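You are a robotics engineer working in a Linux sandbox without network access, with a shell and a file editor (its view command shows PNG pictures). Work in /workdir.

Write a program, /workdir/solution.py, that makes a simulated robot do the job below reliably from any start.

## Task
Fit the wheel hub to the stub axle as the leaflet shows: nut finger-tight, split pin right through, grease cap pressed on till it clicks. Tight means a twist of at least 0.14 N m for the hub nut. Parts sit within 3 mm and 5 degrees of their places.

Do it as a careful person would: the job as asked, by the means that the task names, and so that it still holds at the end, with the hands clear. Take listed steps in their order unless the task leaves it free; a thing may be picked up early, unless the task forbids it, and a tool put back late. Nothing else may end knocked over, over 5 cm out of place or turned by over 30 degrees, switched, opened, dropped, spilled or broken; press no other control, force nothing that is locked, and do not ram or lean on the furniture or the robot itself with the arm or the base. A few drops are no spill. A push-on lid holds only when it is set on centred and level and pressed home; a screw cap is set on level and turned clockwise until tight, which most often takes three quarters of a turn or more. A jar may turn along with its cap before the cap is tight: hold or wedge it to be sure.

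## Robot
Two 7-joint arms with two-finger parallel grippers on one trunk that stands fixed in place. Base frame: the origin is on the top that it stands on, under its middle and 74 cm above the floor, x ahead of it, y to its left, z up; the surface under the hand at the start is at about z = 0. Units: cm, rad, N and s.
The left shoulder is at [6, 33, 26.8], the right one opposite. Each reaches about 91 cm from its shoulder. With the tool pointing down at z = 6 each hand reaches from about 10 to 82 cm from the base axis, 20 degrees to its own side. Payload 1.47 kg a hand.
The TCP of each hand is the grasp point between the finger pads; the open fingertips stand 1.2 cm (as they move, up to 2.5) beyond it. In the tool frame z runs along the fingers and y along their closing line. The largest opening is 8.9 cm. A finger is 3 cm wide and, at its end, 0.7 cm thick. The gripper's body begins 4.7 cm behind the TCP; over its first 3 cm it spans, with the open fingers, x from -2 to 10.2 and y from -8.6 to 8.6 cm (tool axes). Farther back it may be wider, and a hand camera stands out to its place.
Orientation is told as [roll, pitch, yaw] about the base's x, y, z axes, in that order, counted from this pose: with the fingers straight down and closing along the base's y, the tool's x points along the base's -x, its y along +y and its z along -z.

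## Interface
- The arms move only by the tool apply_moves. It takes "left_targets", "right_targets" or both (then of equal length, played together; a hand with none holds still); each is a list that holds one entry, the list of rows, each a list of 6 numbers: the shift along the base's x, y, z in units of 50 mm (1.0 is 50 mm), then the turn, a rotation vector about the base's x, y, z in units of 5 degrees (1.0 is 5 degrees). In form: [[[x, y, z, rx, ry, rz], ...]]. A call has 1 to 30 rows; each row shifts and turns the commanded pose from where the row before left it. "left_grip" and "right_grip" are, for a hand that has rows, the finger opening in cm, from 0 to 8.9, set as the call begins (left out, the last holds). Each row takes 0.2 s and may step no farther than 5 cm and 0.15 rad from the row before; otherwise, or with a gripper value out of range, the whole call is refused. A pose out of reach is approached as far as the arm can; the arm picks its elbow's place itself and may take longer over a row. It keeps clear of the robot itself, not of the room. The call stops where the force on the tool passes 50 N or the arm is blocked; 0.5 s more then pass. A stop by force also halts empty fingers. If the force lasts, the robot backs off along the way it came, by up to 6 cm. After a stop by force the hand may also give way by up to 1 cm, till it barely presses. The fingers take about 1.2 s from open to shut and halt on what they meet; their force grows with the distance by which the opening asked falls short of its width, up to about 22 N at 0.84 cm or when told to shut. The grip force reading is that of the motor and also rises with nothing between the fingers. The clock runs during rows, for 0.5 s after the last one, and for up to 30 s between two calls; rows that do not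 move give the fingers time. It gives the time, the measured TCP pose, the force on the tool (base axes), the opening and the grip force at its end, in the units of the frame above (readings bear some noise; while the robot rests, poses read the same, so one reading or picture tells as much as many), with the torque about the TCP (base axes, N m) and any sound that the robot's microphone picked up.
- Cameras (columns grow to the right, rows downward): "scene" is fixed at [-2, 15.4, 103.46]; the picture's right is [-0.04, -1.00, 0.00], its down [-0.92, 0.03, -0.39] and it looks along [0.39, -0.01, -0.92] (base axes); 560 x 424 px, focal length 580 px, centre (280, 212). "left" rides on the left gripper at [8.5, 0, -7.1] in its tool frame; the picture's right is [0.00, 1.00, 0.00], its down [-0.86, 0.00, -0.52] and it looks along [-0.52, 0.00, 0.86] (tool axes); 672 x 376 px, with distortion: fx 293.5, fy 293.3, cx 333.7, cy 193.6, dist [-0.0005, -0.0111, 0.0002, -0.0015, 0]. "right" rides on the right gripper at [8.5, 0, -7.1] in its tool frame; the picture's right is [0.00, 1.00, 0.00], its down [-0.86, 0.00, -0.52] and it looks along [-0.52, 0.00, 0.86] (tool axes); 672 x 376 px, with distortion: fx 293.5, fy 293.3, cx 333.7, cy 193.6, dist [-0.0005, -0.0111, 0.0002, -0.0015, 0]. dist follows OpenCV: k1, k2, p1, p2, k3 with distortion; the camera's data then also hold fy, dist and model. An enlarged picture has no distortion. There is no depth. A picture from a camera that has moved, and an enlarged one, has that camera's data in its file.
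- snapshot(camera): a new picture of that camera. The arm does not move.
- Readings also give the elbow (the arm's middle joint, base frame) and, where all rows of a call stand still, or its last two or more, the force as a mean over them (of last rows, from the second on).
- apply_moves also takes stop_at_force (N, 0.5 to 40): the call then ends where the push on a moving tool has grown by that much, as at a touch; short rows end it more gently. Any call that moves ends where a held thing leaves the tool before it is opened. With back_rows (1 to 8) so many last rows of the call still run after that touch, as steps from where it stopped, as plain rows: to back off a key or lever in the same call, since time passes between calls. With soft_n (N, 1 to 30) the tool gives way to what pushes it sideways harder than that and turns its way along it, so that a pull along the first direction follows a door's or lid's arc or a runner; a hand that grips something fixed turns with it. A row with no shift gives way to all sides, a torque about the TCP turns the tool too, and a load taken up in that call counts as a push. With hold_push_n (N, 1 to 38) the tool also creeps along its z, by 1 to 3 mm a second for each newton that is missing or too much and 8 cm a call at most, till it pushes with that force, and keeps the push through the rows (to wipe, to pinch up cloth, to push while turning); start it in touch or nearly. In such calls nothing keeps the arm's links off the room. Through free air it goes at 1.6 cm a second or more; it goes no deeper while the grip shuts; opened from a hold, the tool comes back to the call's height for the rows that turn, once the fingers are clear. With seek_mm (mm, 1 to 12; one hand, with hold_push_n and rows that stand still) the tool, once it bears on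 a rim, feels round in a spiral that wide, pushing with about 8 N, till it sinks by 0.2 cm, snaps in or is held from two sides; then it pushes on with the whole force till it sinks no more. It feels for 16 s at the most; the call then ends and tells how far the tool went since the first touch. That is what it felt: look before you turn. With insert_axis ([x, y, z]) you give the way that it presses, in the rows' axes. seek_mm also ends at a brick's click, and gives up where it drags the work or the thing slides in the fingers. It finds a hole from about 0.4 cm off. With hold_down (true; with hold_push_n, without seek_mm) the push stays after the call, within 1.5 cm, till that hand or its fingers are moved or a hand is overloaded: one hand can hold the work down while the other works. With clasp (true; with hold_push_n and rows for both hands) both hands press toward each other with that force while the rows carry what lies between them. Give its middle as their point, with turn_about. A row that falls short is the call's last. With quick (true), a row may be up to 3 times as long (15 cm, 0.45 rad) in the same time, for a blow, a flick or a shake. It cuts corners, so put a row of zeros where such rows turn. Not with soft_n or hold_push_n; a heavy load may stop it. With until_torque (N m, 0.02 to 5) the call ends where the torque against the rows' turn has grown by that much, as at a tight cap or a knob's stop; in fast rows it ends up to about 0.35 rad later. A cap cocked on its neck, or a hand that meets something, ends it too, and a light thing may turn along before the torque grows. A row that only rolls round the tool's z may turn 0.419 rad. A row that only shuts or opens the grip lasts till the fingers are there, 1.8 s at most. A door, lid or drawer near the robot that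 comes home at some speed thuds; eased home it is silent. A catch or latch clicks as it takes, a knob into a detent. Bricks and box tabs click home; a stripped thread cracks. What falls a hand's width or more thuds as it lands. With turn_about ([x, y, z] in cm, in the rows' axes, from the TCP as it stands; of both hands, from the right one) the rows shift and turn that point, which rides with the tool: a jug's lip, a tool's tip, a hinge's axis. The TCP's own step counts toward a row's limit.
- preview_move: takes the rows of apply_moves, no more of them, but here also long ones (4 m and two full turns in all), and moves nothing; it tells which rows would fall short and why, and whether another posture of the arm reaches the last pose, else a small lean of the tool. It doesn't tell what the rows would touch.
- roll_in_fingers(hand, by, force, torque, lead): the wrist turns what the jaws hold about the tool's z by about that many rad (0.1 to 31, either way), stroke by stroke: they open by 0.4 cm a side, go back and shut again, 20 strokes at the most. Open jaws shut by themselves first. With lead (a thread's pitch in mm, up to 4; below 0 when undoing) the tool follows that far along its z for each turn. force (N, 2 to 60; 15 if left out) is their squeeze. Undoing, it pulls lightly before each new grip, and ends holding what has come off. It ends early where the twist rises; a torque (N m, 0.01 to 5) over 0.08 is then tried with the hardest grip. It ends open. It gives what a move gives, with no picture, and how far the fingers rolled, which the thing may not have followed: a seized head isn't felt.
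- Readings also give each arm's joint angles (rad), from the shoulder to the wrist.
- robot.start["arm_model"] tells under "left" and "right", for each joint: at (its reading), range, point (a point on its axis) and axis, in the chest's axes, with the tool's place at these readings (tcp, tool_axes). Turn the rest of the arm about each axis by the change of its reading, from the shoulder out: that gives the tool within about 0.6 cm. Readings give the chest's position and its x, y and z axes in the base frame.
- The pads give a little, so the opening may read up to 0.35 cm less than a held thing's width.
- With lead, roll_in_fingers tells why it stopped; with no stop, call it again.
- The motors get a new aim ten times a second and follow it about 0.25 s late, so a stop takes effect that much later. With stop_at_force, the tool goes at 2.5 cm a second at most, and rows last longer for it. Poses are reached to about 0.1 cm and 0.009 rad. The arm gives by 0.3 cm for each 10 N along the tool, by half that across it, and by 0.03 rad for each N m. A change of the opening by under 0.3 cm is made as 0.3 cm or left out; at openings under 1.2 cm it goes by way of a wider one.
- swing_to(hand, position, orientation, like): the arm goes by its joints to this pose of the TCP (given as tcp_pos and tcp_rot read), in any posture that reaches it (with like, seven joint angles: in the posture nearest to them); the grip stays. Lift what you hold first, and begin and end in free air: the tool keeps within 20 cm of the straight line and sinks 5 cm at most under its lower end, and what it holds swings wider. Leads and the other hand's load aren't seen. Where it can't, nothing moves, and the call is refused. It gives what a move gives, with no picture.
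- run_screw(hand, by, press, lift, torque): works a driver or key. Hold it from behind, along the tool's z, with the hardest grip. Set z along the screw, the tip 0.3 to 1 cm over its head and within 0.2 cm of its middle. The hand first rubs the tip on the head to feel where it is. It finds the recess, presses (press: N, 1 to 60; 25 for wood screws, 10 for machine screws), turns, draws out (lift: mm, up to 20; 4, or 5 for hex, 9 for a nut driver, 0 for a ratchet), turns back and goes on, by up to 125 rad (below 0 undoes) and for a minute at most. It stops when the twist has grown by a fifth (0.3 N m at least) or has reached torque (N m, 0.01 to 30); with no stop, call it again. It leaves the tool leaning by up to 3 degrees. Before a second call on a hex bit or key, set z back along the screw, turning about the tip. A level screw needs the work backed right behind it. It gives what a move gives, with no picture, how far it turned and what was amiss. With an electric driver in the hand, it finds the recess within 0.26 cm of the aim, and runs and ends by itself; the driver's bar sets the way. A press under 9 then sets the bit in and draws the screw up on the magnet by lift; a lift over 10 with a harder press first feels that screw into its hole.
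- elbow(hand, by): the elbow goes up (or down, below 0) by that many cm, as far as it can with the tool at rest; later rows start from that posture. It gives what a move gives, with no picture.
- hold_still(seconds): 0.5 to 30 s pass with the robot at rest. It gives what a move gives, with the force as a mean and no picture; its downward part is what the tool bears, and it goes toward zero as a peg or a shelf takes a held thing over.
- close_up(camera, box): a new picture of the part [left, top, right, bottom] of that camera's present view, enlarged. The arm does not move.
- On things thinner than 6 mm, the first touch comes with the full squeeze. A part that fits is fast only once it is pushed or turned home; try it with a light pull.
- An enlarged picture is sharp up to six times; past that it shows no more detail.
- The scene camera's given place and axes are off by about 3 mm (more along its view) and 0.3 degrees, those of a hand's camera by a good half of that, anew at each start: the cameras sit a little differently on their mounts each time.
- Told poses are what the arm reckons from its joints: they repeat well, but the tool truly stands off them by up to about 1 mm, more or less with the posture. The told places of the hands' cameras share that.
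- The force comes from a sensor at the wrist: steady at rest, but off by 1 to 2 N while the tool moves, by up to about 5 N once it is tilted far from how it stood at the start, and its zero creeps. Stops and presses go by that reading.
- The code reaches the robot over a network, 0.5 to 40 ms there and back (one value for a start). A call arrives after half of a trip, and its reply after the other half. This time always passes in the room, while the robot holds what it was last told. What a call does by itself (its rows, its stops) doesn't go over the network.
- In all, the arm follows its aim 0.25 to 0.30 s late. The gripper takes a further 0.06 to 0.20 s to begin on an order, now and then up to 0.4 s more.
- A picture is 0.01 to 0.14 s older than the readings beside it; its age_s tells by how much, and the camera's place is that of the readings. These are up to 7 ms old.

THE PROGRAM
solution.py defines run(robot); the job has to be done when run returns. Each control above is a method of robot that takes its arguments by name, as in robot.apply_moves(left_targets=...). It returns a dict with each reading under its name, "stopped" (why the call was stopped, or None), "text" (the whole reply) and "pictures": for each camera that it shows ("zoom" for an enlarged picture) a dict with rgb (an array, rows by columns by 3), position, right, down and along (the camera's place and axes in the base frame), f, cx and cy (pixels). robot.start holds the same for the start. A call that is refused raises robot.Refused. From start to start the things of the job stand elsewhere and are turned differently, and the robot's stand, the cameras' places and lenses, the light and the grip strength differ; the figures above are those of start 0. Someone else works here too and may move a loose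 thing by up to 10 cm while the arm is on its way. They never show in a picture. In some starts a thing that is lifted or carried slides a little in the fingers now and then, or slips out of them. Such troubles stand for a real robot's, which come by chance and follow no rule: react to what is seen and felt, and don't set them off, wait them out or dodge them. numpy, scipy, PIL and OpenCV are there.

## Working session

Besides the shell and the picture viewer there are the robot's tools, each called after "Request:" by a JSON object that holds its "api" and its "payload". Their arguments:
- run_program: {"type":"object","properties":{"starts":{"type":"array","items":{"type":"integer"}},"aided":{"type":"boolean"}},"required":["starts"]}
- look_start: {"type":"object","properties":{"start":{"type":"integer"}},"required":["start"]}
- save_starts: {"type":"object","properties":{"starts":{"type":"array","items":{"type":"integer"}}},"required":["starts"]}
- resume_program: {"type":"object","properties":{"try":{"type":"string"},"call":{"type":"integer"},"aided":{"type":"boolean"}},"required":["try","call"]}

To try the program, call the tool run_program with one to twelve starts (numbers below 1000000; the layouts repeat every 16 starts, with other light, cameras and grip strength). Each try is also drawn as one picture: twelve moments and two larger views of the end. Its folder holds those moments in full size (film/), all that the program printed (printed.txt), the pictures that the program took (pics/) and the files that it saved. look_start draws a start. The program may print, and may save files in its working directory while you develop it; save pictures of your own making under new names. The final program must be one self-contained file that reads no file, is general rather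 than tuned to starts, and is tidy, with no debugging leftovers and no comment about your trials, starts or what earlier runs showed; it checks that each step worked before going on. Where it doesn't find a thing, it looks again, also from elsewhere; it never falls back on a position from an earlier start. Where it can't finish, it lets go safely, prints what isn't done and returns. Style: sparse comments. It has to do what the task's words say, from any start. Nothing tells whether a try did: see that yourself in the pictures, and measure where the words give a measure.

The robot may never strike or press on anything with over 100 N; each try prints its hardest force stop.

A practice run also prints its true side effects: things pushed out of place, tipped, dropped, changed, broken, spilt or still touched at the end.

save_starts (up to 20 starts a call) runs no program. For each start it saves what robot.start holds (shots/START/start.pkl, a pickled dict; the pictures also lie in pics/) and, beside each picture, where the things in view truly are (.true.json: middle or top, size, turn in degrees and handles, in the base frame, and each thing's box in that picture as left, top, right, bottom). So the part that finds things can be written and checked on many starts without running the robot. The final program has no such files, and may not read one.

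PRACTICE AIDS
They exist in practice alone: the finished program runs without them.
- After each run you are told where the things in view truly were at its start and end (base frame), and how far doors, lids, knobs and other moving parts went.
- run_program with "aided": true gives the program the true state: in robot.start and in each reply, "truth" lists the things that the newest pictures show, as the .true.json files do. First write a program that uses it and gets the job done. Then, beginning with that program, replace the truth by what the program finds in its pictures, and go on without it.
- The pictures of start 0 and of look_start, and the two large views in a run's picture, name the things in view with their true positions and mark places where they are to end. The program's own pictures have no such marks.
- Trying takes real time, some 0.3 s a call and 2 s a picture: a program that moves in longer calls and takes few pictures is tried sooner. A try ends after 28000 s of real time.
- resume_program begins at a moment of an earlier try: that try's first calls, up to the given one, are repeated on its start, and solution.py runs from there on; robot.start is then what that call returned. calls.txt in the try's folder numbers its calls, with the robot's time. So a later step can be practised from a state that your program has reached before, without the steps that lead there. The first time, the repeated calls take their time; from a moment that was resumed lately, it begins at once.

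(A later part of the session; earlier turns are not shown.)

```bash
cd /workdir && wc -l src/*.py && cat mk.sh && cat dev/exp_small.py && cat dev/rs
```

```text
    86 src/a_geom.py
   227 src/b_view.py
   212 src/c_parts.py
   114 src/d_find.py
   103 src/d_stray.py
   101 src/e_room.py
   227 src/f_arm.py
   213 src/g_bench.py
   312 src/h_job.py
   241 src/h_stray.py
   322 src/i_job.py
  2158 total
#!/bin/bash
cd /workdir; cat src/*.py "$@" > solution.py; python3 -c "import ast;ast.parse(open('solution.py').read())"

def run(robot):
    job=restore(robot,STATE); resync(job,robot); arm=job.arm; job.loose.pop(SMALL); c=np.array([43.8,26.6,0.7])
    V=[('A',0,0,0),('A',0.3,0,0),('A',0.6,0,0)]+[('W',lean,h,tilt) for lean in(0.65,) for h in (0.35,0.5,0.62,0.85) for tilt in (0.14,0.28,0.0)]+[('W',-0.8,0.5,0.14),('W',-0.8,0.5,0.28),('W',0.4,0.4,0.14),('W',0.4,0.4,0.28)]
    for typ,lean,h,tilt in V*2:
        yaw=np.radians(90)+PI*(lean<0)
        job.travel(at_height(c,14),tool_axes(yaw),1.9 if typ=='W' else 5.2)
        v=arm.close_up(c,4); t=truth_of(SMALL)
        if abs(t['tilt']-180)>3: L('EXP ended',t); break
        c=place_rims(v,[(1.0,1.4,0),(1.3,1.4,0),(2.0,0.02,1)],at_height(t['centre'],0),0.12)+0.7*UP
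        if typ=='A':
            axes=tool_axes(yaw,lean); w=4.0; op=5.2
            p=at_height(c,0.0)-axes@[1.5*(lean>0)*0.75,0,tip_reach(w)]; p[2]=-(hand_points([w])@axes[2]).min()
        else:
            out,way=heading(yaw+PI/2),np.sign(lean); w,op=0.7,1.7
            axes=turned(tilt*np.cross(out,UP))@tool_axes(yaw,lean)
            a,b=h/np.tan(abs(lean)),h*np.tan(abs(lean)); bore=np.sqrt(max(1-((a+b)/2)**2,0.1))+h*tilt
            corner=c+bore*out+(a-b)/2*way*heading(yaw)*SGN+(0.7-h)*UP
            p=corner-axes@[way*1.5,-w/2,tip_reach(w)]
        down=axes[:,2]
        arm.move(p-3*down if typ=='A' else p+3*UP,axes,grip=op); arm.trim()
        ok=arm.move(p-0.05*UP*(typ=='A'),step=0.2,stop_at_force=3); z=arm.position[2]-p[2]
        res='';
        try:
            arm.grip(0); res+=f'o{arm.opening} Fz{arm.reading("ft_force")[2]}'; p0=arm.aim
            arm.shift(0.5*UP,step=0.25); arm.play([np.zeros(6)]*8); res+=f' up o{arm.opening}'
            if arm.holding():
                arm.shift(2*UP,step=0.5); arm.play([np.zeros(6)]*8); arm.snapshot(); t=truth_of(SMALL); res+=f' hi o{arm.opening} tilt{t["tilt"]} z{t["centre"][2]}'
                arm.move(p0+0.1*UP,step=0.3,stop_at_force=3)
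        except Dropped: res+=' DROPPED'
        L('EXP',typ,lean,h,tilt,ok,f'dz{z:.2f}',res); arm.grip(op); arm.shift(4*UP)
SGN=-1
#!/bin/bash
# rs RUN statename driver.py : builds a resume program; prints the call to resume at
cd /workdir; f=$(ls runs/$1*/state_*$2*.txt | head -1)
python3 - "$f" <<'P'
import sys,re
t=open(sys.argv[1]).read(); open('/workdir/tmp/state.py','w').write('\nSTATE='+repr(t)+'\n'); print(sys.argv[1],'call',re.search(r"\('n', (\d+)\)",t).group(1))
P
./mk.sh dev/log.py tmp/state.py ${3:-dev/go_on.py}
```

```bash
cd /workdir && cat src/h_stray.py
```

```text
# ---------------------------------------------------------------- parts that have got away

RIB_PAIR, RIB_PAIR_WIDTH = 3.25, 2.9


@dataclass
class Snatch:
    """A pose of the tool that takes a part which lies askew, with the closing line level."""
    position: np.ndarray
    axes: np.ndarray
    width: float
    opening: float

    def resembles(self, other):
        return np.linalg.norm(self.position - other.position) < 1.2 and np.linalg.norm(turn_between(self.axes, other.axes)) < 0.4


def snatches(thing):
    """The ways to take the thing as it lies, each with what speaks against it."""
    kind = thing.kind
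    waist = thing.foot + thing.axes @ at_height(kind.centre, kind.waist)
    if kind in (LARGE, SMALL) and flat(thing.up) < 0.25 and waist[2] < thing.centre[2]:
        for way in product(np.arange(0, 2 * PI, PI / 12), (-0.65, 0.65), (1, -1)):
            yield 0, Snatch(*WallGrasp(kind, None, *way).pose(thing), WallGrasp.width, WallGrasp.opening)
        return
    width = 2 * np.interp(kind.waist, *np.transpose(kind.profile)[::-1])
    length = thing.axes[:, 0 if kind is PIN else 2]
    shifts = (0, 1.0, -1.0, 2.0, -2.0)[:5 if kind is PIN else 3]
    for turn, lean, shift, depth in product(np.arange(0, 2 * PI, PI / 12), (0, 0.3, -0.3, 0.6, -0.6), shifts, (0.7, 0.4, 0.15)):
        axes, askew = tool_axes(bearing(length) + turn, lean), abs(np.sin(turn)) * flat(length)
        if askew < 0.27:
            position = waist + axes @ [shift, 0, depth - tip_reach(width)]
            yield 8 * askew + 0.7 * abs(shift) + 0.4 / depth + abs(lean), Snatch(position, axes, width, width + 1.3)


def ways_down(thing, snatch):
    """The tool's axes in which the snatched thing can be set down, best first: upright, or else on its side."""
    kind, (yaw, lean) = thing.kind, yaw_and_lean(snatch.axes)
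    hand = np.vstack([hand_points([snatch.width]), HAND_BODY * [1.15, 1, 1]])
    load = (thing.foot + kind.hull @ thing.axes.T - snatch.position) @ snatch.axes
    ways = []
    for end in np.arange(-1.2, 0.8, 0.1):
        turn = turned(heading(yaw + PI / 2) * (lean - end))
        axes, upright = turn @ snatch.axes, (turn @ thing.up)[2]
        tilt = np.arccos(np.clip(upright if kind.underside else abs(upright), -1, 1))
        fall = (load @ axes[2]).min() - (hand @ axes[2]).min()
        if fall < 0.5:
            ways.append(((2 * tilt if tilt < 0.8 else 3 + 6 * abs(tilt - kind.on_side)) + 3 * max(fall, 0) + 0.5 * abs(end), axes))
    return sorted(ways, key=lambda way: way[0])


def crowding(gap):
    return np.interp(gap, [-1.5, -0.3, 0, 0.4, 1.5], [25, 7, 3, 0.8, 0], left=np.inf)


class Rescue(Handling):
    """Finding a part again, and standing it upright on the bench."""

    def take(self, kind, tried):
        if kind not in self.loose:
            self.recover(kind)
        return self.pick(kind, tried)

    def recover(self, kind):
        near, tried = self.arm.position if self.last_seen is None else self.last_seen, []
        self.last_seen = None
        for _ in range(8):
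            thing, view = self.track_down(kind, near)
            standing, near = recognise(view, kind, thing.centre - thing.axes @ kind.centre * (kind is PIN), 0.6), thing.centre
            level = abs(thing.axes[2, 0]) < 0.14 if kind is PIN else thing.up[2] > 0.985
            if level and standing.quality > 0.38 and np.linalg.norm(standing.centre - thing.centre) < 0.5:
                if self.plan_grasp(standing, []):
                    self.loose[kind] = standing
                    return
            try:
                on_rest = clearance(thing.foot + kind.hull @ thing.axes.T, self.rest) < 0
                if on_rest and (kind is PIN or tried[1:]):
                    self.tip_rest(thing)
                else:
                    near = self.turn_up(thing, tried)
            except Trouble:
                near = self.arm.position
                self.put_back()
        raise Trouble(f"the {kind.name} could not be stood upright")

    def suspects(self, near):
        """Places where a stray may lie, each with its span and the heights of what would bear it."""
        seen = []
        for count, _ in enumerate(self.tour(near)):
            for place, size in sorted(self.odd_patches([]), key=lambda patch: flat(patch[0] - near)):
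                if all(flat(place - other) + size > span + 1 for other, span in seen):
                    seen.append((place, size))
                    yield place, size + 0.5, (0.3,)
            if count == 1:
                for place in sorted((self.axle + 4.5 * heading(self.hole + k * PI / 2) + 6 * UP for k in range(4)),
                                    key=lambda place: flat(place - near)):
                    yield place, 4.5, (1.5, 5.0, 8.7)

    def track_down(self, kind, near):
        """The part in its pose, and a view of it."""
        known, doubtful = (self.stack, self.loose_solids() + self.room[:-1]), []
        for place, span, grounds in self.suspects(near):
            views = self.views_of(place, span + kind.radius)
            thing = fit_stray(views, kind, place, span, grounds, *known) if views[1:] else Thing(kind, place)
            if thing.quality > 0.43 and flat(thing.centre - self.axle) > 1:
                return thing, views[0]
            if thing.quality > 0.25 and flat(thing.centre - self.axle) > 1:
                doubtful.append((thing, views[0]))
        if not doubtful:
            raise Lost(f"the {kind.name} was not found")
        return max(doubtful, key=lambda sight: sight[0].quality)

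    def views_of(self, place, half):
        """Close pictures of the place from up to three sides."""
        arm, solids, points = self.arm, self.obstacles(self.arm), hand_points([WIDE_OPEN])
        poses = []
        for roll, height in product(np.linspace(-2.6, 2.6, 14), (19, 25, 32)):
            yaw = arm.outward_yaw(place) - roll
            position, axes = at_height(place - 0.15 * (height - place[2]) * heading(yaw), height), tool_axes(yaw)
            camera = position + axes @ arm.mount[0]
            if arm.can_take(position, axes) and arm.clearance(position, axes, points, solids) > 1:
                hidden = any(solid.hides(camera, place[None] + 2.5 * UP)[0] for solid in self.room + self.stack)
                poses.append((0.04 * height + 2 * hidden, yaw, position, axes))
        chosen, views = [], []
        for _ in range(min(3, len(poses))):
            chosen.append(min(poses, key=lambda pose: pose[0] + sum(np.cos(pose[1] - other[1]) for other in chosen)))
        for _, _, position, axes in chosen:
            with suppress(HeldUp):
                self.travel(position, axes, WIDE_OPEN)
                views.append(arm.close_up(place, half))
        return views

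    def plan_snatch(self, thing, tried):
        ways, solids = [], {arm: self.obstacles(arm) for arm in self.arms}
        for cost, snatch in snatches(thing):
            if (snatch.position[2] + hand_points([snatch.width]) @ snatch.axes[2]).min() > -0.12:
                cost += 4 * sum(snatch.resembles(other) for other in tried)
                ways += [(cost + down, snatch) for down, _ in ways_down(thing, snatch)[:1]]
        least, chosen = np.inf, None
        for arm in (self.arm, self.other(self.arm)):
            for cost, snatch in sorted(ways, key=lambda way: way[0]):
                cost += 8 * (arm is not self.arm)
                places = snatch.position - np.outer([0, 1.5, 4, HOVER], snatch.axes[:, 2])
                if cost < least and all(arm.can_take(place, snatch.axes) for place in places[::3]):
                    points = hand_points([snatch.opening, snatch.width])
                    cost += arm.strain(snatch.position, snatch.axes)
                    cost += crowding(min(arm.clearance(place, snatch.axes, points, solids[arm]) for place in places))
                    if cost < least:
                        least, chosen = cost, (arm, snatch)
        if chosen is None:
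            raise Trouble(f"there is no room to take the {thing.kind.name}")
        return chosen

    def free_place(self, arm, near, axes, centre):
        """The tool's pose, tilted like the axes, that suits best for setting down a load with that centre."""
        solids, points = self.obstacles(arm) + MAST_FITTINGS, hand_points([6.0])
        spots = [(0.03 * flat(spot - near) + 0.8 * max(0, 9 - clearance(spot[None], solids)), spot) for spot in self.bare_spots]
        least, chosen = 8, None
        for cost, spot in sorted(spots, key=lambda entry: entry[0]):
            for spin in np.arange(0, 2 * PI, PI / 6) * (cost < least):
                spun = turned(UP * spin) @ axes
                position, yaw = at_height(spot - spun @ centre, 3.5), yaw_and_lean(spun)[0]
                again = tool_axes(yaw, 0.6)
                poses = [(position, spun), (position + HOVER * UP, spun), (position - HOVER * spun[:, 2], spun),
                         (spot + 2 * UP - 2 * again[:, 2], again)]
                if cost < least and all(arm.can_take(*pose) for pose in poses):
                    total = cost + max(arm.strain(*pose) + crowding(arm.clearance(*pose, points, solids) - 1) for pose in poses)
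                    if total < least:
                        least, chosen = total, (position, spun)
        return chosen

    def seize(self, snatch, squeeze):
        """Feels down to the pose, shuts the fingers there and lifts."""
        arm, down = self.arm, snatch.axes[:, 2]
        draw_in = tip_reach(snatch.width) - tip_reach(snatch.opening) + 0.1
        self.travel(snatch.position - HOVER * down, snatch.axes, snatch.opening)
        arm.move(snatch.position + draw_in * down, step=0.2, stop_at_force=3)
        if (snatch.position - arm.position) @ down > 0.5:
            arm.move(snatch.position - HOVER * down)
            raise Trouble("the fingers did not get round the part")
        arm.shift(-draw_in * down)
        arm.grip(squeeze)
        self.way_back = arm.aim, arm.aim_axes, snatch.opening

    def set_down(self, position, opening):
        arm = self.arm
        arm.move(position - 0.4 * UP, step=0.2, stop_at_force=2.5)
        arm.play([np.zeros(6)] * 3, opening)
        self.way_back, self.load = None, np.zeros((0, 3))
        arm.shift(-HOVER * arm.aim_axes[:, 2], step=1.0)

    def turn_up(self, thing, tried):
        """Carries the thing to a free place and sets it down as nearly upright as the wrist allows; gives the place."""
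        arm, snatch = self.plan_snatch(thing, tried)
        tried.append(snatch)
        load = (thing.foot + thing.kind.hull @ thing.axes.T - snatch.position) @ snatch.axes
        places = (self.free_place(arm, thing.centre, axes, load.mean(0)) for _, axes in ways_down(thing, snatch))
        position, axes = next(filter(None, places), (snatch.position, snatch.axes))
        position[2] = -(np.vstack([load, hand_points([snatch.width])]) @ axes[2]).min()
        self.use(arm)
        self.seize(snatch, thing.kind.squeeze)
        self.load = load
        if not arm.shift(-HOVER * snatch.axes[:, 2], step=1.0, stop_at_force=10):
            raise Trouble(f"the {thing.kind.name} could not be lifted")
        self.travel(position + HOVER * UP, axes)
        self.set_down(position, snatch.opening)
        return position + axes @ load.mean(0)

    def tip_rest(self, thing):
        """Takes the parts rest by two of its ribs, lets the thing slide off on to the bench, and sets the rest back."""
        arm, points = self.arm, hand_points([RIB_PAIR_WIDTH + 1.6])
        solids = self.room + self.stack + self.loose_solids(under=RIB_TOP / 2)
        middle, along = self.rest_pose
        side = -np.sign((thing.centre - middle) @ along)

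        def poses(middle, yaw, lean):
            position = middle + side * RIB_PAIR * along + (0.85 + tip_reach(RIB_PAIR_WIDTH)) * UP
            slide, tipped = -np.sign(lean) * heading(yaw), tool_axes(yaw, lean)
            edge = at_height(position + 2.2 * slide, 0)
            above = edge + 0.3 * UP + tipped @ tool_axes(yaw).T @ (position - edge)
            return [(position, tool_axes(yaw)), (position + 2 * UP + 8 * slide, tool_axes(yaw)), (above + 8 * slide, tipped),
                    (above, tipped), (position + 2 * UP, tool_axes(yaw))]

        def cost(way):
            ahead = middle - np.sign(way[1]) * np.outer([5, 8, 11], heading(way[0]))
            room = clearance(np.vstack([ahead + k * along for k in (-4, 0, 4)]), solids)
            return max(50 * (not arm.can_take(*pose)) + arm.strain(*pose) + crowding(arm.clearance(*pose, points, solids))
                       for pose in poses(middle, *way)) + 3 * max(0, 3 - room) - abs(way[1])

        way = min(product(bearing(along) + np.array([PI, -PI]) / 2, (-0.9, -0.7, 0.65)), key=cost)
        position, axes = poses(middle, *way)[0]
        self.travel(position + 12 * UP, axes, WIDE_OPEN)
        self.note_rest(arm.close_up(middle, 5.5))
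        (position, axes), *tipping = poses(self.rest_pose[0], *way)
        self.seize(Snatch(position, axes, RIB_PAIR_WIDTH, RIB_PAIR_WIDTH + 1.6), 0)
        arm.shift(2 * UP, step=0.5)
        for pose in tipping:
            arm.move(*pose, step=0.7)
        self.set_down(position + 0.3 * UP, RIB_PAIR_WIDTH + 1.6)
```

Request:
{"api": "resume_program", "payload": {"try": "047_start80", "call": 586, "aided": true}}

```text
start 80: the program ran to its end; ended at 1227 s after 99 calls; force stops 0; side effects: none; picture: runs/048_start80/film.png
truly, at the start (base frame, cm): brown grease seal middle [30.3, 34.1, 0.4], turned -131.0 degrees; large taper bearing middle [57.2, 23.4, 0.8], turned 108.0 degrees; black bearing spacer middle [37.2, 23.3, 1.1], turned 34.0 degrees; wheel hub middle [47.9, 13.7, 2.7], turned 133.0 degrees; small taper bearing middle [46.4, 41.8, 0.7], turned -117.0 degrees; thrust washer middle [30.2, -6.7, 1.5], turned -117.0 degrees; slotted nut lock middle [18.1, 12.1, 0.9], turned 91.0 degrees; split pin middle [27.4, -12.2, 1.5], turned -117.0 degrees; orange centring ring middle [12.4, 19.0, 0.5], turned -136.0 degrees; hub nut middle [12.6, 6.0, 0.5], turned -91.0 degrees; grease cap middle [26.4, 5.5, 1.9], turned -73.0 degrees; leaflet middle [60.0, -0.7, 13.3], turned -140.0 degrees; ribbed parts rest middle [28.7, -9.6, 0.7], turned -117.0 degrees
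truly, at the end (base frame, cm):
```

```bash
cd /workdir && cat src/f_arm.py src/g_bench.py
```

```text
# ---------------------------------------------------------------- the arms

ROW_SHIFT, ROW_TURN = 5.0, np.radians(5)
SHOULDER_HEIGHT, WRIST_BACK, WRIST_OFFSET, WRIST_RANGE = 26.8, 24.7, 7.6, 2.9
UPPER_ARM, FOREARM = np.array([29.3, 5.25]), np.array([34.25, 7.75])
STRETCH, LINK_RADIUS, ELBOW_FOLDED = (10.5, 63.5), 5.5, 3.12
WIDE_OPEN, MILD_LEAN = 8.9, 0.4


def steps_between(start, start_axes, end, end_axes, step):
    shift, turn = end - start, turn_between(start_axes, end_axes)
    count = int(max(1, np.ceil(np.linalg.norm(shift) / step), np.ceil(np.linalg.norm(turn) / 0.14)))
    return [np.r_[shift, turn] / count] * count


class Arm:
    """One arm with its camera. It keeps track of the commanded pose, which the rows build on."""

    def __init__(self, robot, side):
        self.robot, self.side = robot, side
        self.base = np.array([6.0, 33.0 if side == "left" else -33.0, 0.0])
        self.mirror = np.array([-1, 1, -1, 1, -1, 1, -1]) if side == "left" else np.ones(7)
        self.readings = robot.start
        self.aim, self.aim_axes = self.position, self.axes
        self.lens = robot.start["pictures"][side]
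        place, axes = camera_pose(self.lens)
        self.mount = self.axes.T @ (place - self.position), self.axes.T @ axes
        self.mount_error = np.zeros(6)
        self.bench = bench_tint(self.lens["rgb"])
        self.home = self.base + 25 * heading(bearing(self.position - self.base)) + 60 * UP
        self.axle, self.clicks = None, 0

    def reading(self, name):
        return np.array(self.readings[f"{self.side}_{name}"], float)

    @property
    def position(self):
        return self.reading("tcp_pos")

    @property
    def axes(self):
        return Rotation.from_euler("xyz", self.reading("tcp_rot")).as_matrix() @ TOOL_DOWN

    @property
    def opening(self):
        return float(self.reading("opening"))

    @property
    def stopped(self):
        return self.readings.get("stopped")

    def play(self, steps, grip=None, **options):
        """Plays steps (shift in cm, turn in rad); tells whether they ran through."""
        if grip is not None:
            options[f"{self.side}_grip"] = float(np.clip(grip, 0, WIDE_OPEN))
        for first in range(0, len(steps), 30):
            part = np.array(steps[first:first + 30], float)
            rows = (part / np.repeat([ROW_SHIFT, ROW_TURN], 3)).tolist()
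            self.readings = self.robot.apply_moves(**{f"{self.side}_targets": [rows]}, **options)
            self.clicks += any(sound in self.readings["text"] for sound in ("snap", "click"))
            start, shift = self.aim, part[:, :3].sum(0)
            self.aim = start + shift
            for step in part:
                self.aim_axes = turned(step[3:]) @ self.aim_axes
            if self.stopped or "hold_push_n" in options or not self.at(self.aim, self.aim_axes, 0.5):
                if "on the row's line" in (self.stopped or "") and shift.any():
                    self.aim = start + shift * ((self.position - start) @ shift) / (shift @ shift)
                if not self.at(self.aim, self.aim_axes, 0.25):
                    self.aim = self.position
                if not self.at(self.position, self.aim_axes, 0.25):
                    self.aim_axes = self.axes
                if "left the tool" in (self.stopped or ""):
                    raise Dropped("a part slipped out of the fingers")
                return False
        return True

    def at(self, position, axes, within):
        turn = np.linalg.norm(turn_between(self.axes, axes))
        return np.linalg.norm(self.position - position) < within and turn < within / 12

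    def move(self, position=None, axes=None, grip=None, step=3.0, **options):
        """Goes in a straight line; tells whether it got there."""
        end = self.aim if position is None else position, self.aim_axes if axes is None else axes
        return self.play(steps_between(self.aim, self.aim_axes, *end, step), grip, **options)

    def trim(self):
        """In free air: makes up for what the measured pose lacks of the aim; tells whether it is there."""
        position, axes = self.aim, self.aim_axes
        if self.at(position, axes, 0.07):
            return True
        self.aim, self.aim_axes = self.position, self.axes
        return self.move(position, axes)

    def shift(self, by, **options):
        return self.move(self.aim + by, **options)

    def roll(self, angle, step=0.4, rise=0.0, **options):
        count = int(max(1, np.ceil(abs(angle) / step)))
        return self.play([np.array([0, 0, rise, 0, 0, angle]) / count] * count, **options)

    def grip(self, opening):
        self.play([np.zeros(6)], opening)

    def polar(self, position, axes):
        """A pose as the wrist's azimuth, distance and height about the arm's base, its roll and the tool's lean."""
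        wrist = position - WRIST_BACK * axes[:, 2] - self.base
        yaw, lean = yaw_and_lean(axes)
        return np.array([bearing(wrist), flat(wrist), wrist[2], wrap(bearing(wrist) - yaw - PI), lean])

    def from_polar(self, azimuth, distance, height, roll, lean):
        axes = tool_axes(azimuth - roll - PI, lean)
        return self.base + distance * heading(azimuth) + height * UP + WRIST_BACK * axes[:, 2], axes

    def posture(self, position, axes):
        """Joint angles for the pose with the arm in one upright plane, points along the arm, and its stretch."""
        down = axes[:, 2]
        hand = position - WRIST_BACK * down - self.base
        a, b = np.linalg.norm(UPPER_ARM), np.linalg.norm(FOREARM)
        offset = unit(np.cross(down, np.cross(heading(bearing(hand)), down)))
        for _ in range(6):
            wrist = hand - WRIST_OFFSET * offset
            ahead, out, up = heading(bearing(wrist)), flat(wrist), wrist[2] - SHOULDER_HEIGHT
            stretch = np.hypot(out, up)
            d = np.clip(stretch, b - a + 0.1, a + b - 0.1)
            rake = np.arctan2(out, up) - np.arccos((a * a + d * d - b * b) / (2 * a * d))
            shoulder = rake - bearing(UPPER_ARM)
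            elbow = np.arccos((a * a + b * b - d * d) / (2 * a * b)) - bearing(UPPER_ARM) - bearing(FOREARM)
            forearm = ahead * np.sin(elbow - shoulder) - UP * np.cos(elbow - shoulder)
            offset = unit(offset + 0.9 * unit(forearm - (forearm @ down) * down))
        roll = self.polar(position, axes)[3]
        joints = np.array([bearing(wrist), shoulder, 0, PI - elbow,
                           angle_about(forearm, np.cross(UP, ahead), np.cross(offset, down)),
                           np.arctan2(forearm @ offset, forearm @ down), roll + wrap(angle_about(down, offset, axes[:, 0]) - roll)])
        corners = np.array([SHOULDER_HEIGHT * UP, (SHOULDER_HEIGHT + a * np.cos(rake)) * UP + a * np.sin(rake) * ahead, wrist, hand])
        links = self.base + np.linspace(corners[:-1], corners[1:], 8).reshape(-1, 3)
        return joints * self.mirror, links, stretch * (1 if hand @ ahead > 0 else -1)

    def can_take(self, position, axes):
        """Whether the pose is in reach, with the wrist off its stops and not stretched out straight."""
        joints, _, stretch = self.posture(position, axes)
        roll = max(abs(joints[6]), abs(self.polar(position, axes)[3]))
        return STRETCH[0] < stretch < STRETCH[1] and roll <= WRIST_RANGE and abs(joints[4]) < 1.4 and joints[5] > 0.15

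    def strain(self, position, axes):
        """What speaks against the posture: a wrist stretched out straight, an elbow folded tight."""
        joints = self.posture(position, axes)[0]
        leans = flat(axes[:, 2]) > 0.05
        return 5 * max(0, 0.55 - joints[5]) * leans + 3 * max(0, joints[3] - 2.88) + 25 * max(0, joints[3] - ELBOW_FOLDED)

    def clearance(self, position, axes, points, solids):
        """The least gap between the solids and the arm, or the points that ride with its tool."""
        joints, links, _ = self.posture(position, axes)
        own_base = column(self.base, 6.8, SHOULDER_HEIGHT + 6)
        gap = min(clearance(position + points @ axes.T, solids + [own_base]), clearance(links, solids) - LINK_RADIUS)
        if joints[3] > ELBOW_FOLDED:
            swung_out = np.array([self.base + turned(UP * turn) @ (links[1] - self.base) for turn in (-0.8, -0.4, 0.4, 0.8)])
            gap = min(gap, clearance(swung_out, solids) - LINK_RADIUS - 3)
        return gap

    def solids(self):
        """This arm as something that the other has to keep clear of."""
        return [column(self.base, 12.5, 60), column(self.position, 11.0, 110, self.position[2] - 3)]

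    def arc(self, position, axes, height):
        """Poses round the arm's base, at that height, from over the present pose to over the given one."""
        (yaw, lean), (end_yaw, end_lean) = yaw_and_lean(self.aim_axes), yaw_and_lean(axes)
        stops = [self.polar(at_height(place, height), tool_axes(*angles)) for place, angles in (
            (self.aim, (yaw, lean)), (self.aim, (yaw, np.clip(lean, -MILD_LEAN, MILD_LEAN))),
            (position, (end_yaw, np.clip(end_lean, -MILD_LEAN, MILD_LEAN))), (position, (end_yaw, end_lean)))]
        way = [stops[0]]
        for start, end in zip(stops, stops[1:]):
            change = np.abs(end - start)
            turn = abs((end - start) @ [1, 0, 0, -1, 0]) + change[4]
            length = np.hypot(change[0] * max(start[1], end[1]), change[1])
            way += list(np.linspace(start, end, int(np.ceil(max(length / 3.5, turn / 0.13) - 1e-3)) + 1)[1:])
        way = np.array(way + [stops[-1]] * (len(way) == 1))
        ceiling = SHOULDER_HEIGHT + np.sqrt(np.maximum((STRETCH[1] - 1) ** 2 - (way[:, 1] - WRIST_OFFSET) ** 2, 0))
        ends = [self.polar(self.aim, self.aim_axes)[2], self.polar(position, axes)[2]]
        way[:, 2] = np.minimum(way[:, 2], np.maximum(ceiling, min(ends)))
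        return [self.from_polar(*values) for values in way]

    def follow(self, poses, **options):
        poses = [(self.aim, self.aim_axes)] + poses
        return self.play([step for a, b in zip(poses, poses[1:]) for step in steps_between(*a, *b, 4.5)], **options)

    def swing(self, position, axes):
        """Goes there by the joints, ending with the arm in one upright plane; tells whether it got there."""
        try:
            self.readings = self.robot.swing_to(
                hand=self.side, position=position.tolist(), like=self.posture(position, axes)[0].tolist(),
                orientation=Rotation.from_matrix(axes @ TOOL_DOWN).as_euler("xyz").tolist())
        except self.robot.Refused:
            return False
        there = self.at(position, axes, 0.4)
        self.aim, self.aim_axes = (position, axes) if there else (self.position, self.axes)
        return there and not self.stopped

    def straighten(self):
        """Brings the elbow back into the arm's plane and the wrist off its stop, where they have strayed."""
        pose = self.polar(self.aim, self.aim_axes)
        strays = np.abs(self.reading("joint angles") - self.posture(self.aim, self.aim_axes)[0])
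        if abs(pose[4]) < MILD_LEAN + 0.05 and (strays[2] > 0.2 or strays[6] > 0.5):
            pose[3] = np.clip(pose[3], -WRIST_RANGE, WRIST_RANGE)
            self.swing(*self.from_polar(*pose))

    def outward_yaw(self, point):
        """The yaw that puts the camera on the far side of the point, with the wrist in the middle of its range."""
        return bearing(point - self.base) + PI

    def holding(self):
        return self.opening > 0.5 and self.reading("finger_force") > 1.0

    def view(self, picture):
        pose = self.position + self.axes @ self.mount[0], self.axes @ self.mount[1]
        return View(picture, pose, self.mount_error, self.bench)

    def snapshot(self):
        return self.view(self.robot.snapshot(camera=self.side)["pictures"][self.side])

    def close_up(self, point, half):
        """An enlarged picture that shows at least half cm round the point."""
        whole = self.view(self.lens)
        halves = whole.size / 2 * np.clip(half * whole.scale(point) / (whole.size[1] / 2), 1 / 6, 1)
        middle = np.clip(whole.project(point), halves, whole.size - halves)
        box = np.round(np.r_[middle - halves, middle + halves]).astype(int).tolist()
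        return self.view(self.robot.close_up(camera=self.side, box=box)["pictures"]["zoom"])


# ---------------------------------------------------------------- getting about and finding things

class Bench:
    """What is known of the bench, and the ways of the arms over it."""

    def __init__(self, robot):
        self.arms = [Arm(robot, side) for side in ("left", "right")]
        self.axle, self.hole = None, 0.0
        self.room, self.stack, self.rest = [CAMERA_MAST], [], []
        self.rest_pose, self.bare_spots = None, []
        self.loose, self.to_fit, self.fitted = {}, list(ORDER), []
        self.load = np.zeros((0, 3))

    def other(self, arm):
        return self.arms[arm is self.arms[0]]

    def loose_solids(self, without=None, under=np.inf):
        things = [thing for thing in self.loose.values() if thing is not without and thing.foot[2] < under]
        return [solid for thing in things for solid in solids_of(thing)]

    def obstacles(self, arm, without=None):
        rest = self.rest if without is None or without.foot[2] < RIB_TOP / 2 else []
        return self.room + self.stack + self.loose_solids(without) + rest + self.other(arm).solids()

    def travel(self, position, axes, grip=None):
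        """Goes to a height where the way is clear, round to the pose, and down on it."""
        arm = self.arm
        solids = self.obstacles(arm)
        points = np.vstack([hand_points([arm.opening, grip or arm.opening]), self.load])
        for _ in range(2):
            way = self.plan_way(position, axes, points, solids)
            there = abs(way[0][0][2] - arm.aim[2]) < 0.1 or arm.move(at_height(arm.aim, way[0][0][2]))
            if there and arm.follow(way[1:], grip=grip):
                arm.straighten()
                if arm.at(position, axes, 0.07) or arm.move(position, axes) and arm.trim():
                    return
            self.get_free()
        raise HeldUp(f"the {arm.side} arm was held up on its way")

    def plan_way(self, position, axes, points, solids):
        arm = self.arm
        level, best = max(arm.aim[2], position[2]), (-np.inf, None)
        for height in np.r_[np.arange(level, max(level + 1, 42), 3.0), np.arange(level - 3, 14, -3.0)]:
            way = arm.arc(position, axes, height)
            gap = min(arm.clearance(*pose, points, solids) for pose in way[int(height >= level):])
            if gap > best[0] + 0.2:
                best = gap, way
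            if gap > 1.5:
                break
        return best[1]

    def get_free(self):
        """After a hold-up: rises, draws away from the other arm, sets the tool more upright and the arm in its plane."""
        arm = self.arm
        yaw, lean = yaw_and_lean(arm.aim_axes)
        arm.move(at_height(arm.aim, max(arm.aim[2], min(arm.aim[2] + 6, 24))), tool_axes(yaw, np.clip(lean, -0.2, 0.2)))
        away = at_height(arm.aim - self.other(arm).base, 0)
        if flat(away) < 25:
            arm.shift(10 * unit(away) + max(0, 22 - arm.aim[2]) * UP, stop_at_force=10)
        pose = arm.polar(arm.aim, tool_axes(*np.clip(yaw_and_lean(arm.aim_axes), [-9, -0.2], [9, 0.2])))
        pose[3] = np.clip(pose[3], -WRIST_RANGE + 0.2, WRIST_RANGE - 0.2)
        arm.swing(*arm.from_polar(*pose))

    def park(self):
        self.travel(self.arm.home, tool_axes(self.arm.outward_yaw(self.arm.home)))

    def use(self, arm):
        """Hands the work over to that arm."""
        if arm is not self.arm:
            self.park()
            self.arm = arm
        if arm.axle is None:
            arm.straighten()
            self.calibrate()

    def find_fixtures(self):
        """Draws both arms back, then finds the axle, the leaflet and the wall."""
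        for arm in self.arms:
            arm.move(arm.home)
        views = []
        for yaw, lean in ((0, 0), (0, -0.3), (0.6, -0.1), (-0.6, -0.1)):
            for arm in self.arms:
                if views[1:] and not arm.move(arm.home, tool_axes(yaw, lean)):
                    arm.swing(arm.home, tool_axes(yaw, lean))
                views.append(arm.snapshot())
            if self.find_axle(views[-2:]) and self.find_leaflet(views):
                break
        else:
            raise Trouble("the stub axle and its leaflet were not found")
        spots = lattice(np.array([42.0, 0, 0]), (32, 72), 4.0)
        around = spots[:, None] + circles([(4, 0, 0)], count=8).points
        self.bare_spots = spots[np.any([view.lookup(view.bare, around).mean(1) > 0.7 for view in views], axis=0)]
        before = self.axle + 10 * heading(self.hole + PI / 2)
        self.arm = min(self.arms, key=lambda arm: flat(before - arm.base))
        self.use(self.arm)

    def find_axle(self, views):
        for guess in plate_candidates(views):
            if self.axle is None:
                _, arm = max(zip(views, self.arms), key=lambda pair: pair[0].prospect(guess))
                foot, hole, quality = fit_axle(arm.close_up(guess + 5 * UP, 11), guess)
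                if quality > 0.5:
                    self.axle, self.hole = foot, hole
        return self.axle is not None

    def find_leaflet(self, views):
        """Also settles the way of the pin: from the right, as one faces the leaflet."""
        middle, facing, quality = fit_leaflet(views, self.axle)
        if quality < 0.12:
            return False
        self.hole = facing - PI / 2 + wrap(self.hole - facing + PI / 2, PI)
        out = heading(self.hole + PI / 2)
        back_edge = min(np.percentile(view.onto(np.argwhere(view.bare)[:, ::-1], 0) @ out, 0.5) for view in views[:2])
        wall = np.clip(back_edge, middle @ out - 20, middle @ out - LEAFLET_HALF_DEPTH)
        self.room += [leaflet_solid(middle, facing), Solid(out[None], np.array([wall + 1]))]
        return True

    def calibrate(self):
        """Looks at the axle from several sides to learn where it is for this arm and how the camera sits."""
        arm, views = self.arm, []
        for roll, height in ((0.0, 23), (1.9, 17.5), (0.8, 22), (0.0, 17.5), (-1.9, 17.5), (-0.8, 22)):
            self.travel(self.axle + height * UP, tool_axes(arm.outward_yaw(self.axle) - roll), WIDE_OPEN)
            views.append(arm.close_up(self.axle + 8 * UP, 5.5))
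        covered_by = [(radius, thing.foot[2] + z, side) for thing in self.fitted if thing.kind is not PIN
                      for radius, z, side in thing.kind.rims][-4:]
        axle = adjust(views, self.axle, self.hole, covered_by)[1]
        axle[2] = self.touch(axle + AXLE_TOP * UP) - AXLE_TOP
        arm.mount_error, arm.axle, turn = adjust(views, axle, self.hole, covered_by)
        self.axle, self.hole = at_height(arm.axle, 0), self.hole + turn
        self.stack[:4] = [upright(self.axle, [6.0] * 4, 1.2, yaw=self.hole),
                          upright(self.axle, [4.6, 5.0] * 2, 4.3, yaw=self.hole),
                          column(self.axle, 1.4, 9.0), column(self.axle, 0.9, AXLE_TOP)]
        arm.shift(3 * UP, grip=WIDE_OPEN)

    def touch(self, point):
        """The height at which the shut fingertips meet something at about that point."""
        arm = self.arm
        yaw = yaw_and_lean(arm.aim_axes)[0]
        arm.move(at_height(point, max(arm.aim[2], point[2] + 5)), tool_axes(yaw))
        arm.grip(0)
        arm.move(point + (tip_reach(0) + 0.7) * UP)
        if arm.shift(-1.4 * UP, step=0.1, stop_at_force=2.5):
            raise Trouble("nothing was felt under the fingertips")
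        return arm.position[2] - tip_reach(0)

    def viewpoints(self, near):
        """Places to look from: over where a thing was, over the axle, then along the bench with either arm."""
        along, out = heading(self.hole), heading(self.hole + PI / 2)
        first = self.arm
        if near is not None:
            for roll in (0.0, 2.0, -2.0):
                yaw = first.outward_yaw(near) - roll
                yield first, at_height(near - 5 * heading(yaw), 27), tool_axes(yaw)
        for arm in (first, self.other(first)):
            for place in (0 * UP, 22 * along + 8 * out, -22 * along + 8 * out, 42 * along + 10 * out, -42 * along + 10 * out):
                for roll in (-2.36, -0.79, 0.79, 2.36):
                    yield arm, self.axle + place + 33 * UP, tool_axes(arm.outward_yaw(self.axle + place) - roll)

    def tour(self, near):
        """Takes a hand to one viewpoint after another."""
        points = hand_points([WIDE_OPEN])
        for arm, position, axes in self.viewpoints(near):
            if arm.can_take(position, axes) and arm.clearance(position, axes, points, self.obstacles(arm)) > 1:
                try:
                    self.use(arm)
                    self.travel(position, axes, WIDE_OPEN)
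                except Trouble:
                    continue
                yield

    def find_parts(self):
        for _ in self.tour(None):
            self.look_round()
            if len(self.loose) == len(ORDER):
                break

    def odd_patches(self, also_known):
        known = self.room[:-1] + MAST_FITTINGS + self.stack + self.loose_solids() + also_known
        return unexplained(self.arm.snapshot(), known + [column(arm.base, 7.0, 30) for arm in self.arms])

    def look_round(self):
        """Takes a close look at everything in view that is not known yet."""
        for middle, size in self.odd_patches(self.rest if WASHER in self.loose and PIN in self.loose else []):
            view = self.arm.close_up(middle, size + 2.5)
            self.note_rest(view)
            things = [recognise(view, kind, middle, size + 1.5) for kind in self.to_fit]
            taken = []
            for thing in sorted(things, key=lambda thing: -thing.quality):
                taken_up = any(flat(thing.middle - other.middle) < max(thing.radius, other.radius) for other in taken)
                if thing.quality > 0.42 and not taken_up:
                    taken.append(thing)
                    self.note(thing)

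    def note(self, thing):
        for other in list(self.loose.values()):
            if other.kind is not thing.kind and flat(thing.middle - other.middle) < max(thing.radius, other.radius):
                if other.quality > thing.quality:
                    return
                del self.loose[other.kind]
        if thing.kind not in self.loose or thing.quality > self.loose[thing.kind].quality - 0.15:
            self.loose[thing.kind] = thing

    def note_rest(self, view):
        blue = ndimage.binary_opening(view.blue, iterations=2)
        if blue.sum() > 500:
            places = view.onto(np.argwhere(blue)[::5, ::-1], 0.6)
            middle, sides, degrees = cv2.minAreaRect(places[:, :2].astype(np.float32))
            if 9 < max(sides) < 12:
                middle, yaw = at_height(middle, 0), np.radians(degrees) + PI / 2 * (sides[1] > sides[0])
                self.rest, self.rest_pose = [upright(middle, [4.9, 2.3] * 2, RIB_TOP, yaw=yaw)], (middle, heading(yaw))
```

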